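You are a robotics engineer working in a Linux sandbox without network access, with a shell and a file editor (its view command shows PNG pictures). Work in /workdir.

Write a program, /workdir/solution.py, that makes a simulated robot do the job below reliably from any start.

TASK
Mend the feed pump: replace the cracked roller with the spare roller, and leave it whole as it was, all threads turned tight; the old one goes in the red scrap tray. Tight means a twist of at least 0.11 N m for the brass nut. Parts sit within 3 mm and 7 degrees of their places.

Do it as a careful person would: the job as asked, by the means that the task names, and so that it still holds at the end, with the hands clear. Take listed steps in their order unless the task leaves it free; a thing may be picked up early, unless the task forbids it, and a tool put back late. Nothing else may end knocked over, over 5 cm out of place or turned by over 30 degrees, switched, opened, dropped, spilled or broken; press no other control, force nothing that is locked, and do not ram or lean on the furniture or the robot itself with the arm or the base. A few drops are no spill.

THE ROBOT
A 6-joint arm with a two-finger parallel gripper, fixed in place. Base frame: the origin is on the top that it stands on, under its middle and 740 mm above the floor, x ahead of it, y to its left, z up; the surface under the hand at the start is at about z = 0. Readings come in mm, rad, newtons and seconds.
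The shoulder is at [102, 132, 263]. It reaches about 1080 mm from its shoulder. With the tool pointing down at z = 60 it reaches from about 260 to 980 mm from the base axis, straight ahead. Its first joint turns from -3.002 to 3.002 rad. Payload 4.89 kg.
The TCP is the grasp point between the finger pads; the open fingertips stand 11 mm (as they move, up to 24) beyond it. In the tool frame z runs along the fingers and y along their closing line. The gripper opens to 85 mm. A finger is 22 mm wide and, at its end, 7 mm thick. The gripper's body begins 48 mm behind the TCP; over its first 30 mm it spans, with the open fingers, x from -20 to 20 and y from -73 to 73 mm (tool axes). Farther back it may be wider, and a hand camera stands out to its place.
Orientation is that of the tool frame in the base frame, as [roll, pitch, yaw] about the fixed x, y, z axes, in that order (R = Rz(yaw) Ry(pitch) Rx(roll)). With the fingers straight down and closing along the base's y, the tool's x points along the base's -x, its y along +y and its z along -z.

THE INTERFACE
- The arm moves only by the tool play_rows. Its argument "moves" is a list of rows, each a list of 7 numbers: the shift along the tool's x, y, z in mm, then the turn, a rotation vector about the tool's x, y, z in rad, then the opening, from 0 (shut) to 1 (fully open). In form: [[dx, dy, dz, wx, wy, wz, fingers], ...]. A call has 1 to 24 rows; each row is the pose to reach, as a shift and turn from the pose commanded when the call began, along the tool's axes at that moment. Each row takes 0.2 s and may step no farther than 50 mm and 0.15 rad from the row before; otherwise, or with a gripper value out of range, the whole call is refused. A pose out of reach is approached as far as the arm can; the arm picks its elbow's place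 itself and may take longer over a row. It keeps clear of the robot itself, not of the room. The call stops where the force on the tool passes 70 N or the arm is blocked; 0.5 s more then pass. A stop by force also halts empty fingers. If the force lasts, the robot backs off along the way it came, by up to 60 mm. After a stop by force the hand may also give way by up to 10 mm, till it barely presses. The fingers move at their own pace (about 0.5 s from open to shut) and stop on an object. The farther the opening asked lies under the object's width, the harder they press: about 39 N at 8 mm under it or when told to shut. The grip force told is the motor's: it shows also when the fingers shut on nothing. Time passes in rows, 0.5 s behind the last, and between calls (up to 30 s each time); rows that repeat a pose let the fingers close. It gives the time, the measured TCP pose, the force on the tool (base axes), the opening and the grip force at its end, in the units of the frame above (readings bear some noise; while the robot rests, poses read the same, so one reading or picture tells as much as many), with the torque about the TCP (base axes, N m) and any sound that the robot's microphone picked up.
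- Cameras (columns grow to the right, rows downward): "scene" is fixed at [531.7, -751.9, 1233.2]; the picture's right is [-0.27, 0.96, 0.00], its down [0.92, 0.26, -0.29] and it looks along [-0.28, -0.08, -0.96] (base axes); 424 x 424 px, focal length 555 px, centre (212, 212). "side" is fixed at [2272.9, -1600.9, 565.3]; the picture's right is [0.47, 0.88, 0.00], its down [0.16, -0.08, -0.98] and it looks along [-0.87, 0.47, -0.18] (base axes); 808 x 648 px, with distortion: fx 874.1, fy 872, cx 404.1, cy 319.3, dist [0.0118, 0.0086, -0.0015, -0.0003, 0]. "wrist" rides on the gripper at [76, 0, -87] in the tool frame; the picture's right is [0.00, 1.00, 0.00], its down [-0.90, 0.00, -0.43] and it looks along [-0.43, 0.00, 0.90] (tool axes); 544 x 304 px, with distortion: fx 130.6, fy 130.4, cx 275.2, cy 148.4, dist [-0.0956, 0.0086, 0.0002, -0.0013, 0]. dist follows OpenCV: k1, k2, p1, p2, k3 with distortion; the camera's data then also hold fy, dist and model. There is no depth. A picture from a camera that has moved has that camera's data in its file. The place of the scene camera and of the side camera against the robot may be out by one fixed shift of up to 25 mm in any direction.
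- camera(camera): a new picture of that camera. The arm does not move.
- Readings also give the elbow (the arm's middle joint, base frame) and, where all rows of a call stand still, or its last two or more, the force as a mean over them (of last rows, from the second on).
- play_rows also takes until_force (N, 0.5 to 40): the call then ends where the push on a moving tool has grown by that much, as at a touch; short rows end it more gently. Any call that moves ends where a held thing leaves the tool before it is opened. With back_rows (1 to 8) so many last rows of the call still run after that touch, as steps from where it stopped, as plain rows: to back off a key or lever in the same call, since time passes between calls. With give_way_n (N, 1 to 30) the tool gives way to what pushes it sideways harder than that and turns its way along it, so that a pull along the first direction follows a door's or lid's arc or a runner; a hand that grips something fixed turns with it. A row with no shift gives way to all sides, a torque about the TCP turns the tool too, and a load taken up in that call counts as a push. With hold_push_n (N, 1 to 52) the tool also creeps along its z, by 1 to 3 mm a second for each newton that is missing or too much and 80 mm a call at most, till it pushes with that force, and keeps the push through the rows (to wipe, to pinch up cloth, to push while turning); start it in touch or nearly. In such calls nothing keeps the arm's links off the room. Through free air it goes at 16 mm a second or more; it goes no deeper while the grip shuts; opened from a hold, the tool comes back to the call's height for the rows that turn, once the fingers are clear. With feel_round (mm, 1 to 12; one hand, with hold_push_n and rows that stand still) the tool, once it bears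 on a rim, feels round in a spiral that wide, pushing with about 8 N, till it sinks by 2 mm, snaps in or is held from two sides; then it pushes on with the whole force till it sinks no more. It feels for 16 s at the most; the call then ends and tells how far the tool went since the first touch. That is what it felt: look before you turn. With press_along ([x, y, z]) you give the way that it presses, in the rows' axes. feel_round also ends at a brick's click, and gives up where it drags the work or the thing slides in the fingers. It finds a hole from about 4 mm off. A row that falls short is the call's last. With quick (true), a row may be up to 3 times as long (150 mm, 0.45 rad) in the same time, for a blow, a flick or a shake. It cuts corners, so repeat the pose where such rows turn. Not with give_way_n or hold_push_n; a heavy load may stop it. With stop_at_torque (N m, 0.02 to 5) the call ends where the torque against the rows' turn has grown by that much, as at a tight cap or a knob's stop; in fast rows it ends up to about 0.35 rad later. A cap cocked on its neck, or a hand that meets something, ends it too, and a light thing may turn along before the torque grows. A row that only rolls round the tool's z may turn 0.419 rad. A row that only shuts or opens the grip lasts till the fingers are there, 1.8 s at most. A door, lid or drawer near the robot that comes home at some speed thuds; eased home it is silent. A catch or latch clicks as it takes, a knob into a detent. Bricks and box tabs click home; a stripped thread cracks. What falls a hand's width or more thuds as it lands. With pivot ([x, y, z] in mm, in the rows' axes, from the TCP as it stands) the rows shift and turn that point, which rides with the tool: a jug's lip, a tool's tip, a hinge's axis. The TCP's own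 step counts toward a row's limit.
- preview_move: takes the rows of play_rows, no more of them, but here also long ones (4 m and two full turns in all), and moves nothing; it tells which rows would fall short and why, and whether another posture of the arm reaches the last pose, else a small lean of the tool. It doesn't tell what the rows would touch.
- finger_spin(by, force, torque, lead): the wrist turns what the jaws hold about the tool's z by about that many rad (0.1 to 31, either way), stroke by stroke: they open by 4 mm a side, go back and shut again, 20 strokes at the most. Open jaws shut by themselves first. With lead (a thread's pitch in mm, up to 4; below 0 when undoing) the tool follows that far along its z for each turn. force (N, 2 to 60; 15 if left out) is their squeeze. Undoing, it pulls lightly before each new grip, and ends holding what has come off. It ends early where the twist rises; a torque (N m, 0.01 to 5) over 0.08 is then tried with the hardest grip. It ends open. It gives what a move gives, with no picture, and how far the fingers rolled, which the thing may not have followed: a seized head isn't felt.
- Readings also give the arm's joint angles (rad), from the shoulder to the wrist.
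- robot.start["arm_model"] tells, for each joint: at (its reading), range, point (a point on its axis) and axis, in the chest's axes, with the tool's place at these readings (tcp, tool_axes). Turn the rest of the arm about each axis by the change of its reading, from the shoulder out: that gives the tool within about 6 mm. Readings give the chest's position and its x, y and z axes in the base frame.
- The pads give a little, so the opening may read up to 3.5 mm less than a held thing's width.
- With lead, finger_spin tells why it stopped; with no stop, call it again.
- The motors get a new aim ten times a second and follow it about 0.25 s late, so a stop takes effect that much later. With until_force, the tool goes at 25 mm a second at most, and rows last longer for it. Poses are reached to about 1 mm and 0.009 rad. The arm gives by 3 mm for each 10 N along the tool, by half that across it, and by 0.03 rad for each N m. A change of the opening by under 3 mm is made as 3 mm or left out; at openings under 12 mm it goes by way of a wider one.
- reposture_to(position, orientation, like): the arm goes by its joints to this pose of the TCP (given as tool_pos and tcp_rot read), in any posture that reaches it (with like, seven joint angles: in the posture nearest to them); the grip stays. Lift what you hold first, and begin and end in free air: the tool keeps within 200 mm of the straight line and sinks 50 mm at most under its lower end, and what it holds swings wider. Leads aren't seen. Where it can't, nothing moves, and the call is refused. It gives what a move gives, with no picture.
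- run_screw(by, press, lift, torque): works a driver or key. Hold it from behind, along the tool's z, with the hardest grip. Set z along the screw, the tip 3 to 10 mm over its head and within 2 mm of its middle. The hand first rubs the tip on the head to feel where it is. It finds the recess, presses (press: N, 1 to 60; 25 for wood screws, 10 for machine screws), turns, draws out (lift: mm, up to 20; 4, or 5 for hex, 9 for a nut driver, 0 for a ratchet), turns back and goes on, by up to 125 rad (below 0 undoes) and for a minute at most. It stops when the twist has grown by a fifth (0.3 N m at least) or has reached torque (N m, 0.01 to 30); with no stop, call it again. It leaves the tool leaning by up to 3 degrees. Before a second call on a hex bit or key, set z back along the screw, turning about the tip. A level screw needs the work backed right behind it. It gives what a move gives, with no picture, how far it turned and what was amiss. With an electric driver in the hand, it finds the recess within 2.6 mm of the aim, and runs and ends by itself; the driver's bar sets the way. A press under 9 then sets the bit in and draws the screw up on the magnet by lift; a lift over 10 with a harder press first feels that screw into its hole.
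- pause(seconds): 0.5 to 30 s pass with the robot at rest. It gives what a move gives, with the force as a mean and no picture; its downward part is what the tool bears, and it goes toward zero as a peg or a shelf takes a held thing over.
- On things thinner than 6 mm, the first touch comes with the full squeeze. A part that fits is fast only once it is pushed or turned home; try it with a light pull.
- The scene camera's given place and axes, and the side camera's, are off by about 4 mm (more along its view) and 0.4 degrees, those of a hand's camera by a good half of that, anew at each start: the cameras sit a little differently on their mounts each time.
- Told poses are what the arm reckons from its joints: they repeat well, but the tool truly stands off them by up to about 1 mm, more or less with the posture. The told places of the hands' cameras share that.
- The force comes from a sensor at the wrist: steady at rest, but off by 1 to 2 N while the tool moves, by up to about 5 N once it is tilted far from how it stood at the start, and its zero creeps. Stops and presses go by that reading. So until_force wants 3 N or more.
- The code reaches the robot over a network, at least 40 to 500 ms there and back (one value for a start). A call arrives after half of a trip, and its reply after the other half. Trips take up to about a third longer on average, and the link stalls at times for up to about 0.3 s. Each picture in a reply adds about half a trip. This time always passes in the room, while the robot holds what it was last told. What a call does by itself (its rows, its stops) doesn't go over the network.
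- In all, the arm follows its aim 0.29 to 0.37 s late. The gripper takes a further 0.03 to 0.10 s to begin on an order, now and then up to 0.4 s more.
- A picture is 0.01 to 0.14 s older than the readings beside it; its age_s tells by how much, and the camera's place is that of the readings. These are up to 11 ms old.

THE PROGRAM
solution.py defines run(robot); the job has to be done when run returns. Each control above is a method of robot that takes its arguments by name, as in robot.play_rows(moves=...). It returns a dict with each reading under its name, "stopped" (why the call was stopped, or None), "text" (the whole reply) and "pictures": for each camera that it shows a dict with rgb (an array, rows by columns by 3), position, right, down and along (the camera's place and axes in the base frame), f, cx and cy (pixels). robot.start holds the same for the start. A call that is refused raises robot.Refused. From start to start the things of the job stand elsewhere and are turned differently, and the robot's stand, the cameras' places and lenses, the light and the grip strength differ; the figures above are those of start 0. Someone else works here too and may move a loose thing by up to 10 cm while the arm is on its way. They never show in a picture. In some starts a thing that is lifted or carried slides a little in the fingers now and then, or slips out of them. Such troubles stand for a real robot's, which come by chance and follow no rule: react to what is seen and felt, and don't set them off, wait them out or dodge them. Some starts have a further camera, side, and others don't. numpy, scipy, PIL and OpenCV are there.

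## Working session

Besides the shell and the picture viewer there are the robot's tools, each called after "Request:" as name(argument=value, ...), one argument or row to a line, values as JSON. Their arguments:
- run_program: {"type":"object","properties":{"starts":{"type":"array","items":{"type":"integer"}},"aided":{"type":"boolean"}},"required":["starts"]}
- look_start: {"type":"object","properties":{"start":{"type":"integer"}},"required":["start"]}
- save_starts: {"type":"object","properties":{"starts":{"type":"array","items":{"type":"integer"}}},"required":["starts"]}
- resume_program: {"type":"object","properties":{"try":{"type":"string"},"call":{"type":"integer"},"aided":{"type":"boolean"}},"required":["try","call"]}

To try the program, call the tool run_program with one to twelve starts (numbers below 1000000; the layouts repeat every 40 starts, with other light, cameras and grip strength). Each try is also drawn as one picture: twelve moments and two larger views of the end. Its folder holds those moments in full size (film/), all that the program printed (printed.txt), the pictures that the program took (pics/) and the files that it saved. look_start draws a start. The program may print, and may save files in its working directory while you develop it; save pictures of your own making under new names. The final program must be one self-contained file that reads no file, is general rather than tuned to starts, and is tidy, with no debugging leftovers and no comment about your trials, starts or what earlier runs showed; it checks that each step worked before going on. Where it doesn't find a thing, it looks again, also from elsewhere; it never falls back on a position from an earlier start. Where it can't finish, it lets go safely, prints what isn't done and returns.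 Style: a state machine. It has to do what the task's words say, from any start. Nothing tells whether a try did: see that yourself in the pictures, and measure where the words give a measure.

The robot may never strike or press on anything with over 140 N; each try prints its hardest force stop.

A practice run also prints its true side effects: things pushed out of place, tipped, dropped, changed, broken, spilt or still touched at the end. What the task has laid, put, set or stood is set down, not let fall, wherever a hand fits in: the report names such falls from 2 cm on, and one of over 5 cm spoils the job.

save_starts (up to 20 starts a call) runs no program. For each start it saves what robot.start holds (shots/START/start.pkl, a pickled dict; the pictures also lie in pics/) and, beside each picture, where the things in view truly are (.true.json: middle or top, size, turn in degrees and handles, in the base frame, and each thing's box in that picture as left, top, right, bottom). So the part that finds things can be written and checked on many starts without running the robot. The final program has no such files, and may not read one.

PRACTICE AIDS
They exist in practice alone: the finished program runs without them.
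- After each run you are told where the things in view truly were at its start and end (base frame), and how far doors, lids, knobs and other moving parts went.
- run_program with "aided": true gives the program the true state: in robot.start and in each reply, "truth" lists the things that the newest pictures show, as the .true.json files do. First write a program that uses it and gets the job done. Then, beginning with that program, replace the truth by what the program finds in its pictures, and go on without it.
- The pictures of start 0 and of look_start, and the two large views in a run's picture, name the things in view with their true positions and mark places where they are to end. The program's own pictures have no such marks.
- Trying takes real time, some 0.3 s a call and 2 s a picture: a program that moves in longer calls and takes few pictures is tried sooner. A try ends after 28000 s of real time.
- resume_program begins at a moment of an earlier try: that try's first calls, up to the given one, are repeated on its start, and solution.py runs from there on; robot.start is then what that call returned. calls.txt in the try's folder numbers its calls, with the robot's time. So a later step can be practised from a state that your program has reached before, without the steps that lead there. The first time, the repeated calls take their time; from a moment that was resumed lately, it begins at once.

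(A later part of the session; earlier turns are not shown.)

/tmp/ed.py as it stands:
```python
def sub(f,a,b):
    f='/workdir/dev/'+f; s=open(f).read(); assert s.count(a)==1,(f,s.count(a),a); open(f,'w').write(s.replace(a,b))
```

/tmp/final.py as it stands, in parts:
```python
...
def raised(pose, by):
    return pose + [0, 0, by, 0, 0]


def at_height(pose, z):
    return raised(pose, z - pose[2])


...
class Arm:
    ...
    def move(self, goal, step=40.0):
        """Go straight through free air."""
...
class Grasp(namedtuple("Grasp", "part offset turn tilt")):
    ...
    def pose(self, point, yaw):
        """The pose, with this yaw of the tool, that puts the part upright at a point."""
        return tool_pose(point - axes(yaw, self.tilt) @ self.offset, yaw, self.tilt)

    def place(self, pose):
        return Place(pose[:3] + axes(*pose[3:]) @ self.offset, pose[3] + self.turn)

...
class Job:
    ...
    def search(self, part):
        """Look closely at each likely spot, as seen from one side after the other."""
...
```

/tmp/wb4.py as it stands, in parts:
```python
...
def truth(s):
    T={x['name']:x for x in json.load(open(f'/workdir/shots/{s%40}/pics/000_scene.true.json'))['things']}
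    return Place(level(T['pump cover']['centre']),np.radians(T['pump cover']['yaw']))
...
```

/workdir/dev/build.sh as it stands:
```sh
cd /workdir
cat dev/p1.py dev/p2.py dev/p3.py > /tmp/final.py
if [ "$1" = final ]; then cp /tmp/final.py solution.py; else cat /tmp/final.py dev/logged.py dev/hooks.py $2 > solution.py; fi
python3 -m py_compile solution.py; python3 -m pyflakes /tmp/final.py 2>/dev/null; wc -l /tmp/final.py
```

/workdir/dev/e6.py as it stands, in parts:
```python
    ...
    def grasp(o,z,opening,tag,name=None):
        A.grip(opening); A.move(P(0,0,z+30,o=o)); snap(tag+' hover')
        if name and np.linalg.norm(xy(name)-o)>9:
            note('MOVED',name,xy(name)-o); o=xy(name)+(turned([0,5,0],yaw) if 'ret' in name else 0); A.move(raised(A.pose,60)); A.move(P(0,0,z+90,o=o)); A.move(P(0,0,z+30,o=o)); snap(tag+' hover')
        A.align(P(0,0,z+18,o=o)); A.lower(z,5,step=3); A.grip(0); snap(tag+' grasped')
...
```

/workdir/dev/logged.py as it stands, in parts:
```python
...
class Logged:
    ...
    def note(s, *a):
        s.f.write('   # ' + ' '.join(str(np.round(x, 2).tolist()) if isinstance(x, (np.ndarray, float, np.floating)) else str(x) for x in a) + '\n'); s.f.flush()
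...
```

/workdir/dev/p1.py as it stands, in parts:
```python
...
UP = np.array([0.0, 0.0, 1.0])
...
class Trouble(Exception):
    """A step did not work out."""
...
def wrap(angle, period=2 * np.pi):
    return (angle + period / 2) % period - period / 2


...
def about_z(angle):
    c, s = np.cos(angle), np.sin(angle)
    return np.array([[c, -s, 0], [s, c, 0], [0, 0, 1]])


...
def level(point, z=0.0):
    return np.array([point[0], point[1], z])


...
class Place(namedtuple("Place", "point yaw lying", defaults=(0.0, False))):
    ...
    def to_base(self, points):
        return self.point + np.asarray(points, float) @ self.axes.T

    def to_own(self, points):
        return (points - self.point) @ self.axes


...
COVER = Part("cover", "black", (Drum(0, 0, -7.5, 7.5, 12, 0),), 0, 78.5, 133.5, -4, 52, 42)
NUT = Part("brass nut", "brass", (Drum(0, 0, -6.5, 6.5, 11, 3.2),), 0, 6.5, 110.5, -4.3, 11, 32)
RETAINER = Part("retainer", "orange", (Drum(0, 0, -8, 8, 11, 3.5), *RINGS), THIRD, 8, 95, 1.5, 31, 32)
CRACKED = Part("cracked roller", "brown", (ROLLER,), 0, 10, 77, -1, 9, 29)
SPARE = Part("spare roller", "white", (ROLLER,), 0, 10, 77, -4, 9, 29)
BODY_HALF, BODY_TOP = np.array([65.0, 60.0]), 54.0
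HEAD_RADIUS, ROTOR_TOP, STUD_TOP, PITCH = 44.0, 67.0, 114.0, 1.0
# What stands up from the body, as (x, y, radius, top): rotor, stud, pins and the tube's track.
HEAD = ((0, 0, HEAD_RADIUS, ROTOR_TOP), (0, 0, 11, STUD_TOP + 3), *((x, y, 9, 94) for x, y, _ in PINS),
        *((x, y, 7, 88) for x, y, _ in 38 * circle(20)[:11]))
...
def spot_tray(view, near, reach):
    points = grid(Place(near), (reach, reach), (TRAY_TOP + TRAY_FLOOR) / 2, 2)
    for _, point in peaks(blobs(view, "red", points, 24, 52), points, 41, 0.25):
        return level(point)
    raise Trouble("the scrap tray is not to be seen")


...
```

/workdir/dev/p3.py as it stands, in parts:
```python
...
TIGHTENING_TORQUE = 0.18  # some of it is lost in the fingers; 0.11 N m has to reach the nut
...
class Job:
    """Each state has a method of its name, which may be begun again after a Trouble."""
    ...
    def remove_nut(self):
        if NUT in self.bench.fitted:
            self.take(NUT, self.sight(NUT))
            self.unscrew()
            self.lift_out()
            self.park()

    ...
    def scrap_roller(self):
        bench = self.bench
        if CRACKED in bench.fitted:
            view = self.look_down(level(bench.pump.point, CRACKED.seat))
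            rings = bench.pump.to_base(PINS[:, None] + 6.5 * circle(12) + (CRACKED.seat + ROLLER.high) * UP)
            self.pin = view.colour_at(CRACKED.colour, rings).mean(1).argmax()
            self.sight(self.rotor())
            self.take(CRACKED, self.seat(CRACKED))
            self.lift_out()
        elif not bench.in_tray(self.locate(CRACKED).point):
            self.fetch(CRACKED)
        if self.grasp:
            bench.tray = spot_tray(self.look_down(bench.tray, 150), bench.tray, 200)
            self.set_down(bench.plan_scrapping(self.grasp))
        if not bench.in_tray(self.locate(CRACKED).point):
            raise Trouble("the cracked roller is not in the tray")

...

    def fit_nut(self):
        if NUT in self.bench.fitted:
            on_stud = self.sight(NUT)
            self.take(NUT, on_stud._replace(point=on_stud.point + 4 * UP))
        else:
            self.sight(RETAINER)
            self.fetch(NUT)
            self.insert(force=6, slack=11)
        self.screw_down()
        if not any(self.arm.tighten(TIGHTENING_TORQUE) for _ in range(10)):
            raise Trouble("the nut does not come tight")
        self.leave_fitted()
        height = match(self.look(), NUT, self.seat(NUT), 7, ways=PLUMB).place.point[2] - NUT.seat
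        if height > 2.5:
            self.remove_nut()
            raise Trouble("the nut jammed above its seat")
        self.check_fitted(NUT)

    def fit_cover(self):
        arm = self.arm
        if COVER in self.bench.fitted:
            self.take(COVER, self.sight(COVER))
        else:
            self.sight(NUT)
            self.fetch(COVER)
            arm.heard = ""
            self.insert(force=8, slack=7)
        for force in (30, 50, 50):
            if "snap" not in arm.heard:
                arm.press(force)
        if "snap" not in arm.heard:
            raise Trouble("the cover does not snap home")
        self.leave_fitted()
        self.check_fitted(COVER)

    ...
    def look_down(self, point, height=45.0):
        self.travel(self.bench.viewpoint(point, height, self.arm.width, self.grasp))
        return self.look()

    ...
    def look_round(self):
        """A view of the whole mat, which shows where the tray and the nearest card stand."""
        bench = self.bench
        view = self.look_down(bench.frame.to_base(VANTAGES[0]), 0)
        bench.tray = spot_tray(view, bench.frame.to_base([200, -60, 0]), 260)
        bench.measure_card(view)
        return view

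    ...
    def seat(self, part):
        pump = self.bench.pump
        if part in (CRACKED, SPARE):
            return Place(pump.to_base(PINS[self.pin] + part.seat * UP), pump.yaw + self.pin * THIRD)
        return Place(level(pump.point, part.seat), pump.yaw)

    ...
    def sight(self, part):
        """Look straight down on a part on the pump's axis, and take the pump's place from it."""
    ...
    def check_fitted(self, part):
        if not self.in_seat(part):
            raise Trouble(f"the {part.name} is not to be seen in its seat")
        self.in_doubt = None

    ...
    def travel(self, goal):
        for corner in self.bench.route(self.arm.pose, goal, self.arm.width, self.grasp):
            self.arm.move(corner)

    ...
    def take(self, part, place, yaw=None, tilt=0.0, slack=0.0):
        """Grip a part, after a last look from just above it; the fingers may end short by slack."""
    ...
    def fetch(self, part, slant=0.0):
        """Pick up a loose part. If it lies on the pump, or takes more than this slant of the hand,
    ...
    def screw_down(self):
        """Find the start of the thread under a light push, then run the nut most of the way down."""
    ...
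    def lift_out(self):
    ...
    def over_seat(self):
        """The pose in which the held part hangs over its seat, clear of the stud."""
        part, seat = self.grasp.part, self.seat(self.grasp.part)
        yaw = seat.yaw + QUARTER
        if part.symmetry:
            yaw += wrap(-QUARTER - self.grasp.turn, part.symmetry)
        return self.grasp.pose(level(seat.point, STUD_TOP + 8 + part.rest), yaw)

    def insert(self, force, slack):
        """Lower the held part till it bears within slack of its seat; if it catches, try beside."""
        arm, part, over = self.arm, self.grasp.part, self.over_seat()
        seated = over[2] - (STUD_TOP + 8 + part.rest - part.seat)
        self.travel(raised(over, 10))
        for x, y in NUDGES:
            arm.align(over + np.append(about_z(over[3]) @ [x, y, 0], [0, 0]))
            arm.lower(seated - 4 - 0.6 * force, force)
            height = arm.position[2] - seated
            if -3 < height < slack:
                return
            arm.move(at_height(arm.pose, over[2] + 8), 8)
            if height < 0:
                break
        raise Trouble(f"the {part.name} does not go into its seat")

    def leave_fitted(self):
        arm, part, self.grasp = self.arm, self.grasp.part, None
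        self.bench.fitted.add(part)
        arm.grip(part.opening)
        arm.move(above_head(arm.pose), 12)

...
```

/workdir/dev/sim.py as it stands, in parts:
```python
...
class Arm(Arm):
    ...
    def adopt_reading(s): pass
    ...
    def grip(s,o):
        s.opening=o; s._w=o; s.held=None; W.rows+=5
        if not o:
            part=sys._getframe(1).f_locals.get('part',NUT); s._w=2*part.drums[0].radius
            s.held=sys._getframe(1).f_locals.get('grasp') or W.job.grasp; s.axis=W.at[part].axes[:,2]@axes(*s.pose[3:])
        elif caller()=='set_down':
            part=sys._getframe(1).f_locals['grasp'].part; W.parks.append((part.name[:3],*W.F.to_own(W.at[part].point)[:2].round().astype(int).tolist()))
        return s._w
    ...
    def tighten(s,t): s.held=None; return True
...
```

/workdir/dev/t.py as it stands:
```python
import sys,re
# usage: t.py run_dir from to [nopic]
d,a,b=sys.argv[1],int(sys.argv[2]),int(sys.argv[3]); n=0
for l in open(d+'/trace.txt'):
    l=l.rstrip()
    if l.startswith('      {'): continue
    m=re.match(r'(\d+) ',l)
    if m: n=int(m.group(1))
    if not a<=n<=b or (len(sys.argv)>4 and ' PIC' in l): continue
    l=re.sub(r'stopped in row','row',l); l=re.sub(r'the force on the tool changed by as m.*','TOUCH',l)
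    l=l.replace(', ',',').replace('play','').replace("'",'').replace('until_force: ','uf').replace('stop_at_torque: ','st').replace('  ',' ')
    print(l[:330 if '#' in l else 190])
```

```bash
cd /workdir; python3 - <<'E'
import glob,re
for r in sorted(glob.glob('runs/01[2-5]_*')):
    T=open(r+'/trace.txt').read()
    if 'STATE fit_cover' not in T: continue
    z=lambda l: float(re.search(r' p\[.*?, .*?, (.*?)\]',l).group(1))
    a=T.split('STATE remove_nut')[1].split('STATE')[0].split('\n'); z0=[z(l) for l in a if 'until_force' in l][0]
    b=T.split('STATE fit_nut')[-1].split('STATE')[0].split('\n')
    ins=[z(l) for l in T.split('STATE fit_nut')[-1].split('STATE')[0].split('> insert')[-1].split('\n') if 'until_force' in l]
    print(r[5:],z0,'contact',[round(v-z0,1) for v in ins],'end',[round(z(l)-z0,1) for l in b if ' fing' in l[:10]])
E
python3 dev/t.py runs/015_start105 0 1000 | grep -A45 "> insert" | sed -n '/nut\[/,+32p' | cut -c1-200 | tail -50 | head -40
```

```text
012_start17 130.5 contact [5.2] end [-3.2, -3.2]
012_start19 129.8 contact [7.6] end [-0.2, -0.1]
012_start35 130.0 contact [6.1] end [-1.3, -1.3]
013_start14 129.8 contact [6.0] end [-1.3, -1.3]
013_start20 130.2 contact [7.6] end [0.9, 1.1]
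013_start28 130.0 contact [6.1] end [-1.3, -1.2]
013_start30 130.2 contact [5.2] end [-2.6, -2.6]
013_start33 131.3 contact [4.8] end [-3.2, -3.2]
014_start35 130.9 contact [4.3] end [-4.6, -4.5]
014_start5 130.3 contact [5.7] end [-2.0, -2.1]
014_start6 129.6 contact [6.1] end [-0.2, -0.2]
015_start100 130.5 contact [7.5] end [-0.1, 0.1]
015_start102 129.8 contact [5.5] end [-2.0, -1.9]
015_start104 130.2 contact [8.5] end [1.0, 0.9, 0.9]
015_start105 129.9 contact [6.0] end [-1.5, -1.5]
015_start106 129.9 contact [5.2] end [-2.4, -2.4]
015_start107 129.5 contact [6.6] end [-1.6, -1.5]
015_start108 130.2 contact [4.6] end [-3.7, -3.7]
015_start109 130.1 contact [5.5] end [-2.6, -2.6]
222 15 t408 p[164.5,-760.5,133.3] F[-0.1,-0.4,-0.3] Tz0.02 w32.5 J-2.801 T0.01 nut[-0.7,-0.3,18.3]y124t0
223 2 t409 p[164.6,-760.5,133.4] F[0.15,-0.63,0.22] Tz0.01 w22.1 J-2.8 T0.01 nut[-0.7,-0.2,18.4]y124t0
224 15 {st0.12} t413 p[165.0,-760.4,132.4] F[2.1,-1.3,-0.2] Tz0.01 w22.1 J2.798 T0.00 nut[-0.5,-0.1,18.4]y163t0
225 2 t415 p[164.5,-760.3,132.4] F[0.25,0.32,-0.29] Tz-0.01 w31.6 J2.8 T0.01 nut[-0.1,-0.7,18.4]y163t0
226 15 t419 p[164.4,-760.4,132.1] F[-0.3,-0.3,0.1] Tz0.0 w31.6 J-2.805 T0.01 nut[-0.7,-0.4,18.1]y163t0
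227 2 t420 p[164.5,-760.4,132.1] F[-0.08,-0.4,0.37] Tz-0.01 w22.1 J-2.803 T0.01 nut[-0.6,-0.3,18.1]y163t0
228 16 {st0.12} t425 p[164.8,-760.4,131.4] F[0.5,0.0,0.3] Tz-0.03 w22.1 J2.8 T0.00 nut[-0.3,-0.3,18.4]y-158t0
229 2 t427 p[164.6,-760.4,131.3] F[-0.25,-0.61,0.16] Tz0.0 w31.6 J2.801 T0.01 nut[-0.3,-0.6,18.3]y-158t0
230 16 t431 p[164.6,-760.1,132.0] F[-0.4,-0.3,0.3] Tz0.03 w31.6 J-2.803 T0.01 nut[-0.4,-0.4,19.0]y-158t0
231 2 t433 p[164.6,-760.1,131.7] F[-0.7,0.36,0.32] Tz0.04 w21.3 J-2.801 T0.01 nut[-0.4,-0.4,18.7]y-158t0
232 16 {st0.12} t437 p[164.9,-760.3,130.8] F[0.8,0.8,0.0] Tz-0.01 w21.3 J2.803 T0.00 nut[-0.3,-0.2,18.8]y-119t0
233 2 t438 p[165.0,-760.3,130.8] F[0.27,0.47,-0.11] Tz0.01 w32.5 J2.803 T0.00 nut[-0.3,-0.1,18.8]y-119t0
234 16 t443 p[164.9,-760.3,130.4] F[0.2,-0.1,-0.6] Tz0.0 w32.5 J-2.805 T0.01 nut[-0.4,-0.0,18.4]y-119t0
235 2 t444 p[164.6,-760.2,130.6] F[-0.4,0.13,-0.18] Tz-0.01 w21.6 J-2.803 T0.01 nut[-0.5,-0.3,18.6]y-119t0
236 16 {st0.12} t448 p[164.9,-760.2,129.8] F[-0.4,0.0,0.2] Tz0.01 w21.6 J2.801 T0.00 nut[-0.2,-0.2,17.8]y-80t0
237 2 t450 p[165.0,-760.2,129.7] F[-0.2,0.23,-0.08] Tz0.0 w32.5 J2.801 T0.00 nut[-0.2,-0.1,17.7]y-80t0
238 16 t454 p[164.9,-760.0,129.5] F[-0.1,-0.1,-0.3] Tz-0.01 w32.5 J-2.8 T0.01 nut[-0.2,-0.1,17.5]y-80t0
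239 2 t456 p[164.6,-760.0,129.7] F[-0.34,0.34,0.2] Tz-0.02 w22.1 J-2.8 T0.01 nut[-0.3,-0.4,17.7]y-80t0
240 15 {st0.12} t461 p[164.7,-760.1,128.8] F[-0.3,-0.2,0.3] Tz0.0 w22.1 J2.798 T0.00 nut[0.0,-0.3,17.8]y-40t0
241 fing0 {by: 8,force: 25,torque: 0.18,lead: 1.0} t497 p[164.6,-759.7,128.4] F[-0.27,-0.42,0.23] Tz0.01 w33.6 J-0.063 T0.01 nut[-0.3,0.5,18.4]y81t0 the twist at the wrist rose to the torque
242 fing0 {by: 8,force: 25,torque: 0.18,lead: 1.0} t509 p[164.6,-759.7,128.4] F[-0.27,-0.09,-0.25] Tz-0.02 w32.5 J-0.068 T0.01 nut[-0.4,0.5,18.4]y81t0 the twist at the wrist rose to the torq
243 2 t510 p[164.6,-759.7,128.4] F[-0.3,-0.11,-0.32] Tz-0.02 w32.5 J-0.068 T0.01 nut[-0.4,0.5,18.4]y81t0
244 3 t512 p[164.7,-760.0,160.3] F[0.4,-0.1,0.0] Tz-0.01 w32.5 J-0.068 T0.01
245 PIC insert
  # M fit_nut brass_nut e0.51 c1.00 d[0.0,0.0,-3.7] err [-0.6,-0.3,-3.2]
246 2 t514 p[164.5,-836.1,155.6] F[-0.2,0.5,-0.2] Tz-0.01 w32.5 J-0.028 T0.00
247 PIC insert
  # M in_seat brass_nut e0.60 c1.00 d[-0.0,0.8,0.0] err [-0.7,0.5,0.5]
  # STATE fit_cover
248 1 t515 p[164.4,-836.0,155.4] F[-0.09,0.21,-0.26] Tz0.0 w32.5 J-0.028 T0.00
249 PIC fit_cover
  # M sight brass_nut e0.58 c1.00 d[0.0,0.9,0.0] err [-0.6,0.5,0.5]
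250 8 t518 p[-138.1,-869.3,123.7] F[0.5,-0.2,0.0] Tz-0.01 w32.5 J-0.368 T0.00
--
  # > insert
260 5 t534 p[25.3,-775.0,118.0] F[-0.5,0.2,-1.8] Tz-0.03 w24.1 J-0.202 T0.00 cov[0.1,-0.2,55.0]y0t0
261 3 t536 p[25.1,-775.2,230.2] F[0.0,0.0,-1.4] Tz0.01 w24.1 J-0.201 T0.00 cov[0.3,-0.0,55.2]y-1t0
262 4 t537 p[164.5,-759.8,229.1] F[-0.3,-0.2,-1.4] Tz0.01 w24.1 J-0.021 T0.00 cov[-0.1,-0.3,55.1]y-1t0
263 6 t540 p[163.9,-759.7,219.8] F[0.2,0.4,-0.5] Tz0.0 w24.1 J-0.019 T0.00 cov[-0.2,0.2,55.8]y-1t0
264 6 t542 p[165.0,-759.2,220.8] F[0.1,0.1,-0.6] Tz-0.01 w24.1 J-0.021 T0.00 cov[0.0,-0.0,55.8]y-1t0
```

```bash
cd /workdir; python3 - <<'E'
exec(open('/tmp/ed.py').read())
s=open('dev/p3.py').read(); a=s.index('    def fit_nut(self):'); b=s.index('    def fit_cover')
open('dev/p3.py','w').write(s[:a]+'''    def fit_nut(self):
        arm, begun = self.arm, NUT in self.bench.fitted
        if begun:
            on_stud = self.sight(NUT)
            self.take(NUT, on_stud._replace(point=on_stud.point + THREAD / 2 * UP))
        else:
            self.sight(RETAINER)
            self.fetch(NUT)
            self.insert(force=6, slack=THREAD + 3)
        top = arm.position[2]
        self.screw_down()
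        if not any(arm.tighten(TIGHTENING_TORQUE) for _ in range(10)):
            raise Trouble("the nut does not come tight")
        jammed = not begun and top - arm.position[2] < THREAD / 2
        self.leave_fitted()
        if jammed:
            self.remove_nut()
            raise Trouble("the nut jammed above its seat")
        self.check_fitted(NUT)

'''+s[b:])
sub('p1.py','HEAD_RADIUS, ROTOR_TOP, STUD_TOP, PITCH = 44.0, 67.0, 114.0, 1.0','HEAD_RADIUS, ROTOR_TOP, STUD_TOP, THREAD, PITCH = 44.0, 67.0, 114.0, 8.0, 1.0')
E
sh dev/build.sh; cat dev/d.py; python3 dev/d.py 014; cat dev/sim.py
```

```text
1222 /tmp/final.py
import sys,glob,re,json,numpy as np
exec(open('/tmp/final.py').read())
for r in sorted(glob.glob(f'/workdir/runs/{sys.argv[1]}_*'),key=lambda r:int(r.split('start')[1])):
    s=int(r.split('start')[1]); T={x['name']:x for x in json.load(open(f'/workdir/shots/{s%40}/pics/000_scene.true.json'))['things']}
    F=Place(level(T['pump cover']['centre']),np.radians(T['pump cover']['yaw'])); shots=[json.loads(l) for l in open(r+'/shots.jsonl')]; n=0; o=[]
    for l in open(r+'/trace.txt'):
        m=re.match(r'(\d+) ',l)
        if m: n=int(m.group(1))
        if '# DROP' in l:
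            part=l.split()[2]; name={'cover':'pump cover','retainer':'roller retainer'}.get(part,part.replace('_',' '))
            t=[x for d in shots if n<d['n']<n+14 for x in d['truth'] if x['name']==name][:1]
            o.append(f"\n   {n} {part[:5]} {[int(v) for v in eval(l.split(part)[1])]} -> "+(f"{F.to_own(np.array(t[0]['centre'],float)).round().astype(int).tolist()} t{t[0].get('tilt')}" if t else '?'))
        elif 'left the tool' in l and m: o.append(f'\n   {n} REAL SLIP')
        elif '# TROUBLE' in l and 'left the' not in l and (not o or o[-1]!=f'[{l.strip()[10:60]}]'): o.append(f'[{l.strip()[10:60]}]')
    print(s,open(r+'/printed.txt').read().strip().split('\n')[-1][:40],*o)
5 The pump is mended. 
   39 cover [0, -2, 158] -> [0, 0, 99] t0
6 The pump is mended. 
   129 retai [123, -52, 103] -> [121, -74, 8] t0 
   154 crack [232, -69, 129] -> [216, -76, 10] t0 
   225 retai [2, 2, 140] -> [0, -6, 95] t0
9 Not done: fit the spare roller; put the  
   128 retai [2, 0, 125] -> [0, -6, 95] t0 
   151 retai [-160, -140, 28] -> [-142, -143, 8] t0 
   176 crack [2, -24, 130] -> [0, -23, 77] t0 
   223 spare [-7, -29, 142] -> [-79, -35, 9] t90 [the arm stopped on its way (stopped in row 12: the] [the spare roller is not to be seen] [the arm stopped on its way (stopped in row 12: the] [the arm stopped on its way (stopped in row 2: the ]
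11 Not done: put the cracked roller in the  
   127 retai [-12, -35, 140] -> [0, -6, 95] t0 
   172 crack [102, -33, 137] -> [58, -27, 65] t0 [the arm stopped on its way (stopped in row 13: the]
12 Not done: take the cover off; unscrew th 
   37 cover [1, 3, 152] -> [0, 0, 99] t0 
   56 cover [-60, -113, 210] -> [-438, -451, -689] t90 [the cover is not to be seen]
14 Not done: put the cracked roller in the  
   39 cover [3, -2, 150] -> [0, 0, 99] t0 
   170 crack [174, -38, 132] -> [200, -38, 9] t90 [there is no room for the arm]
17 Not done: lift the retainer off; put the 
   130 retai [-42, -66, 140] -> [-36, -40, 68] t21 [the retainer is not to be seen]
35 The pump is mended. 
   107 brass [2, -6, 143] -> [0, 0, 116] t0 
   226 retai [-80, -120, 78] -> [-81, -121, 8] t0 
   249 retai [-52, -82, 94] -> [-83, -98, 8] t0 
   272 retai [-73, -103, 66] -> [-89, -83, 8] t0
"""offline: the Job with a kinematic arm and perfect sight.  sim.py first last [moved-probability] [seed]"""
import sys,time,json,io,contextlib,traceback
exec(open('/tmp/final.py').read())
np.set_printoptions(suppress=True,linewidth=200,precision=2)
FOOT={4:20,10:41,1:43,29:53,38:54}
import os
LYING=os.environ.get('LYING')
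class W: pass
def things(s): return {x['name']:x for x in json.load(open(f'/workdir/shots/{s}/pics/000_scene.true.json'))['things']}
def caller(n=2): return sys._getframe(n).f_code.co_name
class FakeRobot:
    class Refused(Exception): pass
class Arm(Arm):
    def __init__(s,robot):
        s.opening=85.; s._w=85.; s.unloaded=0; s.heard=''; s.aim_at(tool_pose(np.array([598.,-29,353]),0.)); s.held=None
    position=property(lambda s:s.pose[:3].copy()); width=property(lambda s:s._w); push=0
    roll=property(lambda s:heading(s.pose)+np.pi-s.pose[3])
    def adopt_reading(s): pass
    def follow(s,poses,**o):
        W.rows+=len(poses)+3
        for p in poses:
            s.aim_at(p); J=W.job; B=J.bench
            if s.held:
                q=s.held.place(p).point; d=apart(q,W.at[s.held.part].point); W.at[s.held.part]=s.held.place(p)
                ax=axes(*p[3:])@s.axis
                if abs(ax[2])<np.cos(0.66): W.at[s.held.part]=Place(q,np.arctan2(ax[1],ax[0]),True)
                if q[2]-s.held.part.rest>60: W.high[s.held.part.name[:3]]=round(W.high.get(s.held.part.name[:3],0)+d)
            if not B: continue
            a=arm_spheres(p); f=sys._getframe(1); names=[]
            while f and f.f_code.co_name!='run': names.append(f.f_code.co_name); f=f.f_back
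            tag=('/'.join(n for n in names[::-1] if n not in('move','travel'))[-50:],B.frame.to_own(p[:3]).round().astype(int).tolist(),round(float(wrap(p[3]-B.facing)),1),round(float(p[4]),2))
            if a is None: W.far=tag; continue
            keep=B.loose; B.loose={}
            g=(B.distance(a[:,:3])-41).min()
            if g<W.arm[0]: W.arm=(round(g),tag)
            h=hand_spheres(p,s._w)
            B.loose={k:v for k,v in W.at.items() if apart(v.point,W.F.point)>40 and apart(v.point,p)>40}
            if apart(p,W.F.point)>45:
                g=(B.distance(h[:,:3],CRACKED)-h[:,3]).min()
                if g<W.hand[0]: W.hand=(round(g),tag)
            B.loose=keep
    def align(s,goal): s.follow(line(s.pose,raised(goal,8),30)+[goal])
    def lower(s,z,force,step=2.):
        who=caller()
        z+={'set_down':9,'insert':4+0.6*force}.get(who,0)
        s.follow(line(s.pose,at_height(s.pose,z),8)); return who!='take'
    def press(s,f): s.heard+='snap'
    def tug(s): return caller()!='unscrew'
    def grip(s,o):
        s.opening=o; s._w=o; s.held=None; W.rows+=5
        if not o:
            part=sys._getframe(1).f_locals.get('part',NUT); s._w=2*part.drums[0].radius
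            s.held=sys._getframe(1).f_locals.get('grasp') or W.job.grasp; s.axis=W.at[part].axes[:,2]@axes(*s.pose[3:])
        elif caller()=='set_down':
            part=sys._getframe(1).f_locals['grasp'].part; W.parks.append((part.name[:3],*W.F.to_own(W.at[part].point)[:2].round().astype(int).tolist()))
        return s._w
    def roll_to(s,roll,pitch=0,**o): s.follow(line(s.pose,s.pose-[0,0,0,roll-s.roll,0],10)); return True
    def tighten(s,t): s.held=None; return True
class FakeView:
    def __init__(s): s.picture=None
    def project(s,p): return p
    def colour_at(s,c,p): return np.eye(3)[W.pin][:,None]
Job.look=lambda s,c=None:FakeView()
def find_pump(s): s.look_from_high(W.F.point); return W.F
Job.find_pump=find_pump
def match(view,part,guess,reach,swing=0,ways=None):
    if part.name=='rotor': return Sighting(guess,.5,1)
    t=W.at[part]
    if not part.symmetry and not t.lying: t=t._replace(yaw=guess.yaw)
    else: t=t._replace(yaw=guess.yaw+wrap(t.yaw-guess.yaw,part.symmetry or np.pi))
    return Sighting(t,.5,1) if apart(t.point,guess.point)<reach+2 else Sighting(guess,0,0)
def match_loose(view,part,point,floor,reach): return match(view,part,Place(point),reach)
solve_mount=lambda s,h:(NO_CORRECTION,0)
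spot_tray=lambda *a:W.F.to_base([270,-5,0]); fit_pump=lambda *a:W.F
def measure_card(s,v): s.card_foot=W.foot
Bench.measure_card=measure_card
Bench.likely_spots=lambda s,v,part,h:[W.at[part].point]
_fetch=Job.fetch
def fetch(s,part,**k):
    if part not in W.moved and W.rng.random()<W.p:
        for _ in range(50):
            q=W.at[part].point+about_z(W.rng.uniform(0,7))@[W.rng.uniform(50,100),0,0]; x,y,_=W.F.to_own(q); r=part.spread+12
            if y<(W.foot if x<-60 else 95)-r and (abs(x)>65+r or not -76-r<y<60+r) and apart(q,W.F.to_base([270,-5,0]))>60+r and all(apart(q,v.point)>r+k.spread for k,v in W.at.items() if k is not part):
                W.at[part]=W.at[part]._replace(point=q); W.parks.append(('MOVED',part.name[:3],int(x),int(y)))
                if LYING and part in (SPARE,NUT): W.at[part]=Place(level(q,part.spread),W.rng.uniform(0,3.14),True); W.parks.append(('L',round(wrap(W.at[part].yaw-W.F.yaw,np.pi),1)))
                break
    W.moved.add(part); _fetch(s,part,**k)
Job.fetch=fetch
_pg=Bench.plan_grasp
def pg(s,part,place):
    r=_pg(s,part,place)
    if r[1] or abs(wrap(r[0]-s.facing))>0.6: W.parks.append((f'G{part.name[:3]}',round(wrap(r[0]-s.facing),1),r[1]))
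    return r
Bench.plan_grasp=pg
_best=Bench.best
def best(s,o,room):
    try: return _best(s,o,room)
    except Trouble:
        W.fail.append(caller()+'<'+caller(3)+'<'+caller(4)); W.dbg.append(dict(sys._getframe(1).f_locals)); raise
Bench.best=best
def sim(s,p=0,seed=0):
    T=things(s); c=level(T['pump cover']['centre']); yaw=np.radians(T['pump cover']['yaw'])
    W.F=Place(c,yaw); W.foot=FOOT.get(s,62); W.rng=np.random.default_rng(s+100*seed); W.p=p; W.moved=set(); W.pin=s%3
    W.at={k:Place(level(c,k.seat),yaw) for k in (COVER,NUT,RETAINER)}
    W.at[CRACKED]=Place(W.F.to_base(PINS[W.pin]+77*UP),yaw); W.at[SPARE]=Place(np.array(T['spare roller']['centre'],float))
    W.arm=W.hand=(99,); W.far=None; W.parks=[]; W.fail=[]; W.dbg=[]; W.rows=0; W.high={}
    W.job=Job(FakeRobot()); out=io.StringIO(); t0=time.time()
    with contextlib.redirect_stdout(out): W.job.run()
    W.t=time.time()-t0; W.out=out.getvalue().strip().split('\n')
    return W.out[-1].startswith('The pump')
if __name__=='__main__':
    a=sys.argv; p=float(a[2]) if len(a)>2 else 0; verbose=len(a)>4
    for seed in eval(a[3]) if len(a)>3 else [0]:
      for s in eval(a[1]):
        ok=sim(s,p,seed)
        bad=not ok or len(W.out)>1 or W.arm[0]<6 or W.hand[0]<2 or W.far
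        if bad or verbose:
            print(f'{s}/{seed}','ok' if ok else 'FAIL',W.fail[:2] or '',f'{W.t:.0f}s',list(W.high.values()),' '.join(','.join(map(str,x)) for x in W.parks),'ARM',*(W.arm if W.arm[0]<6 else W.arm[:1]),'HAND',*(W.hand if W.hand[0]<3 else W.hand[:1]),('FAR',W.far) if W.far else '',W.out[0][:70] if len(W.out)>1 and not W.fail else '',flush=True)
```

```bash
cd /workdir; python3 - <<'E'
exec(open('/tmp/ed.py').read())
sub('p3.py','spot_tray(self.look_down(bench.tray, 150), bench.tray, 200)','spot_tray(self.look_down(bench.tray, 70), bench.tray, 200)')
sub('p3.py','''        """The pose in which the held part hangs over its seat, clear of the stud."""''','''        """The pose in which the held part hangs over its seat, clear of its pin or the stud."""''')
sub('p3.py','''        return self.grasp.pose(level(seat.point, STUD_TOP + 8 + part.rest), yaw)''','''        top = PIN_TOP if part in (CRACKED, SPARE) else STUD_TOP
        return self.grasp.pose(level(seat.point, top + 8 + part.rest), yaw)''')
sub('p3.py','''        seated = over[2] - (STUD_TOP + 8 + part.rest - part.seat)
''','''        seated = over[2] + part.seat - self.grasp.place(over).point[2]
''')
sub('p1.py','HEAD_RADIUS, ROTOR_TOP, STUD_TOP, THREAD, PITCH = 44.0, 67.0, 114.0, 8.0, 1.0','HEAD_RADIUS, ROTOR_TOP, PIN_TOP, STUD_TOP = 44.0, 67.0, 94.0, 114.0\nTHREAD, PITCH = 8.0, 1.0')
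sub('p1.py','(x, y, 9, 94)','(x, y, 9, PIN_TOP)')
E
cat > dev/xcover.py <<'E'

# experiment: let the cover go during its crossing
_rng = np.random.default_rng()
def _exp(self):
    arm, bench, R = self.arm, self.bench, self.robot
    for trial in range(5):
        if COVER in bench.fitted:
            self.take(COVER, self.sight(COVER)); self.lift_out()
        else:
            self.fetch(COVER)
        top = raised(self.over_seat(), 10); self.travel(top)
        out = top + np.append(about_z(bench.frame.yaw) @ [-160, 0, 0], [0, 0])
        inbound = _rng.random() < 0.4
        a, b = (out, top) if inbound else (top, out)
        arm.move(a)
        d = _rng.uniform(15, 118); s = 160 - d if inbound else d
        k = max(1, int(round(s / 40))); way = (b - a) / 160
        poses = [a + way * min(160, s / k * i) for i in range(1, k + 3)]
        origin, tool = arm.aim
        rows = [[*map(float, (p[:3] - origin) @ tool), 0, 0, 0, 0.0 if i < k - 1 else (arm.width + 4) / 85] for i, p in enumerate(poses)]
        arm.reading = R.play_rows(moves=rows); arm.adopt_reading(); arm.opening = 42; self.grasp = None
        R.pause(seconds=3); arm.grip(42)
        arm.move(at_height(arm.pose, 300)); R.tag = 'after'
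        self.look_round()
        t = R.truth['pump cover']; c = bench.frame.to_own(np.array(t['centre'], float))
        print('DROP', 'in' if inbound else 'out', round(d), '->', c.round().tolist(), 'tilt', t.get('tilt'), 'yaw', round(np.degrees(wrap(np.radians(t['yaw']) - bench.frame.yaw))), t)
        R.note('STATEFILE', R.last['time_s'])
        if t.get('tilt', 0) < 3 and c[2] > 0:
            if np.hypot(*c[:2]) < 5: bench.fitted.add(COVER)
            continue
        if c[2] > 0:
            for off in ([0, 0], [-60, 0], [60, -40]):
                with contextlib.suppress(Trouble):
                    self.look_down(bench.frame.to_base([c[0] + off[0], c[1] + off[1], 0]), 215)
        break
    raise SystemExit
Job.remove_cover = _exp
_run = run
def run(robot):
    try: _run(robot)
    except SystemExit: pass
E
sh dev/build.sh dev dev/xcover.py; python3 dev/sim.py 'range(40)' 0.3 | tail
```

```text
1224 /tmp/final.py
30/0 FAIL  4s [140, 1421, 264, 204, 93] cov,-300,-40 bra,-140,-40 ret,-120,-120 cra,260,-19 MOVED,spa,-116,-178 Gspa,0.0,-0.2 spa,-40,-140 bra,-140,-40 bra,-140,-40 bra,-140,-40 bra,-140,-40 bra,-140,-40 ARM 17 HAND 13  Could not screw the brass nut on tight: the nut jammed above its seat
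31/0 FAIL  5s [140, 1421, 290, 180, 150] cov,-300,-40 bra,-140,-40 ret,160,-60 cra,260,-19 MOVED,ret,124,-97 MOVED,bra,-121,37 Gbra,-0.5,0.5 bra,-140,-40 bra,-140,-40 bra,-140,-40 bra,-140,-40 bra,-140,-40 bra,-140,-40 ARM 25 HAND 5  Could not screw the brass nut on tight: the nut jammed above its seat
32/0 FAIL  5s [324, 1385, 264, 238, 100] cov,-320,-40 bra,-140,-60 ret,160,-60 cra,260,-19 MOVED,spa,-94,-52 Gspa,-1.6,0 bra,-140,-40 bra,-140,-40 bra,-140,-40 bra,-140,-40 bra,-140,-40 ARM 25 HAND 13  Could not screw the brass nut on tight: the nut jammed above its seat
33/0 FAIL  10s [140, 1421, 312, 204, 542] cov,-300,-40 bra,-140,-40 ret,-100,-120 cra,260,-19 Gspa,0.0,0.5 spa,-160,-80 bra,-140,-40 bra,-140,-40 bra,-140,-40 bra,-140,-40 bra,-140,-40 ARM 20 HAND 11  Could not screw the brass nut on tight: the nut jammed above its seat
34/0 FAIL  5s [140, 1421, 292, 168, 150] cov,-300,-40 bra,-140,-40 ret,-40,-140 cra,260,-19 MOVED,spa,-134,-194 Gspa,0.0,-0.35 spa,-140,-120 bra,-140,-40 bra,-140,-40 bra,-140,-40 bra,-140,-40 bra,-140,-40 ARM 9 HAND 14  Could not screw the brass nut on tight: the nut jammed above its seat
35/0 FAIL  5s [185, 1421, 312, 224, 105] cov,-300,-40 bra,-140,-40 ret,-100,-120 cra,260,-19 Gspa,-0.5,0.35 bra,-140,-40 bra,-140,-40 bra,-140,-40 bra,-140,-40 bra,-140,-40 ARM 14 HAND 8  Could not screw the brass nut on tight: the nut jammed above its seat
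36/0 FAIL  10s [140, 1421, 312, 204, 492] cov,-300,-40 bra,-140,-40 ret,-100,-120 cra,260,-19 MOVED,spa,168,71 Gspa,0.0,0.5 spa,-160,-80 bra,-140,-40 bra,-140,-40 bra,-140,-40 bra,-140,-40 bra,-140,-40 ARM 20 HAND 11  Could not screw the brass nut on tight: the nut jammed above its seat
37/0 FAIL  5s [228, 1417, 264, 180, 150] cov,-320,-40 bra,-100,-100 ret,160,-60 cra,260,-19 MOVED,bra,-164,-113 bra,-140,-40 bra,-140,-40 bra,-140,-40 bra,-140,-40 bra,-140,-40 ARM 25 HAND 14  Could not screw the brass nut on tight: the nut jammed above its seat
38/0 FAIL  5s [152, 1372, 302, 238, 132] cov,220,-180 bra,100,-100 ret,-160,-60 cra,260,-19 Gspa,0.0,0.2 MOVED,ret,-195,-133 bra,100,-100 bra,100,-100 bra,100,-100 bra,100,-100 bra,100,-100 ARM 18 HAND 12  Could not screw the brass nut on tight: the nut jammed above its seat
39/0 FAIL  5s [140, 1421, 292, 204, 136] cov,-300,-40 bra,-140,-40 ret,-40,-140 cra,260,-19 MOVED,bra,-182,26 Gbra,0.0,0.2 bra,-140,-40 bra,-140,-40 bra,-140,-40 bra,-140,-40 bra,-140,-40 bra,-140,-40 ARM 20 HAND 11  Could not screw the brass nut on tight: the nut jammed above its seat
```

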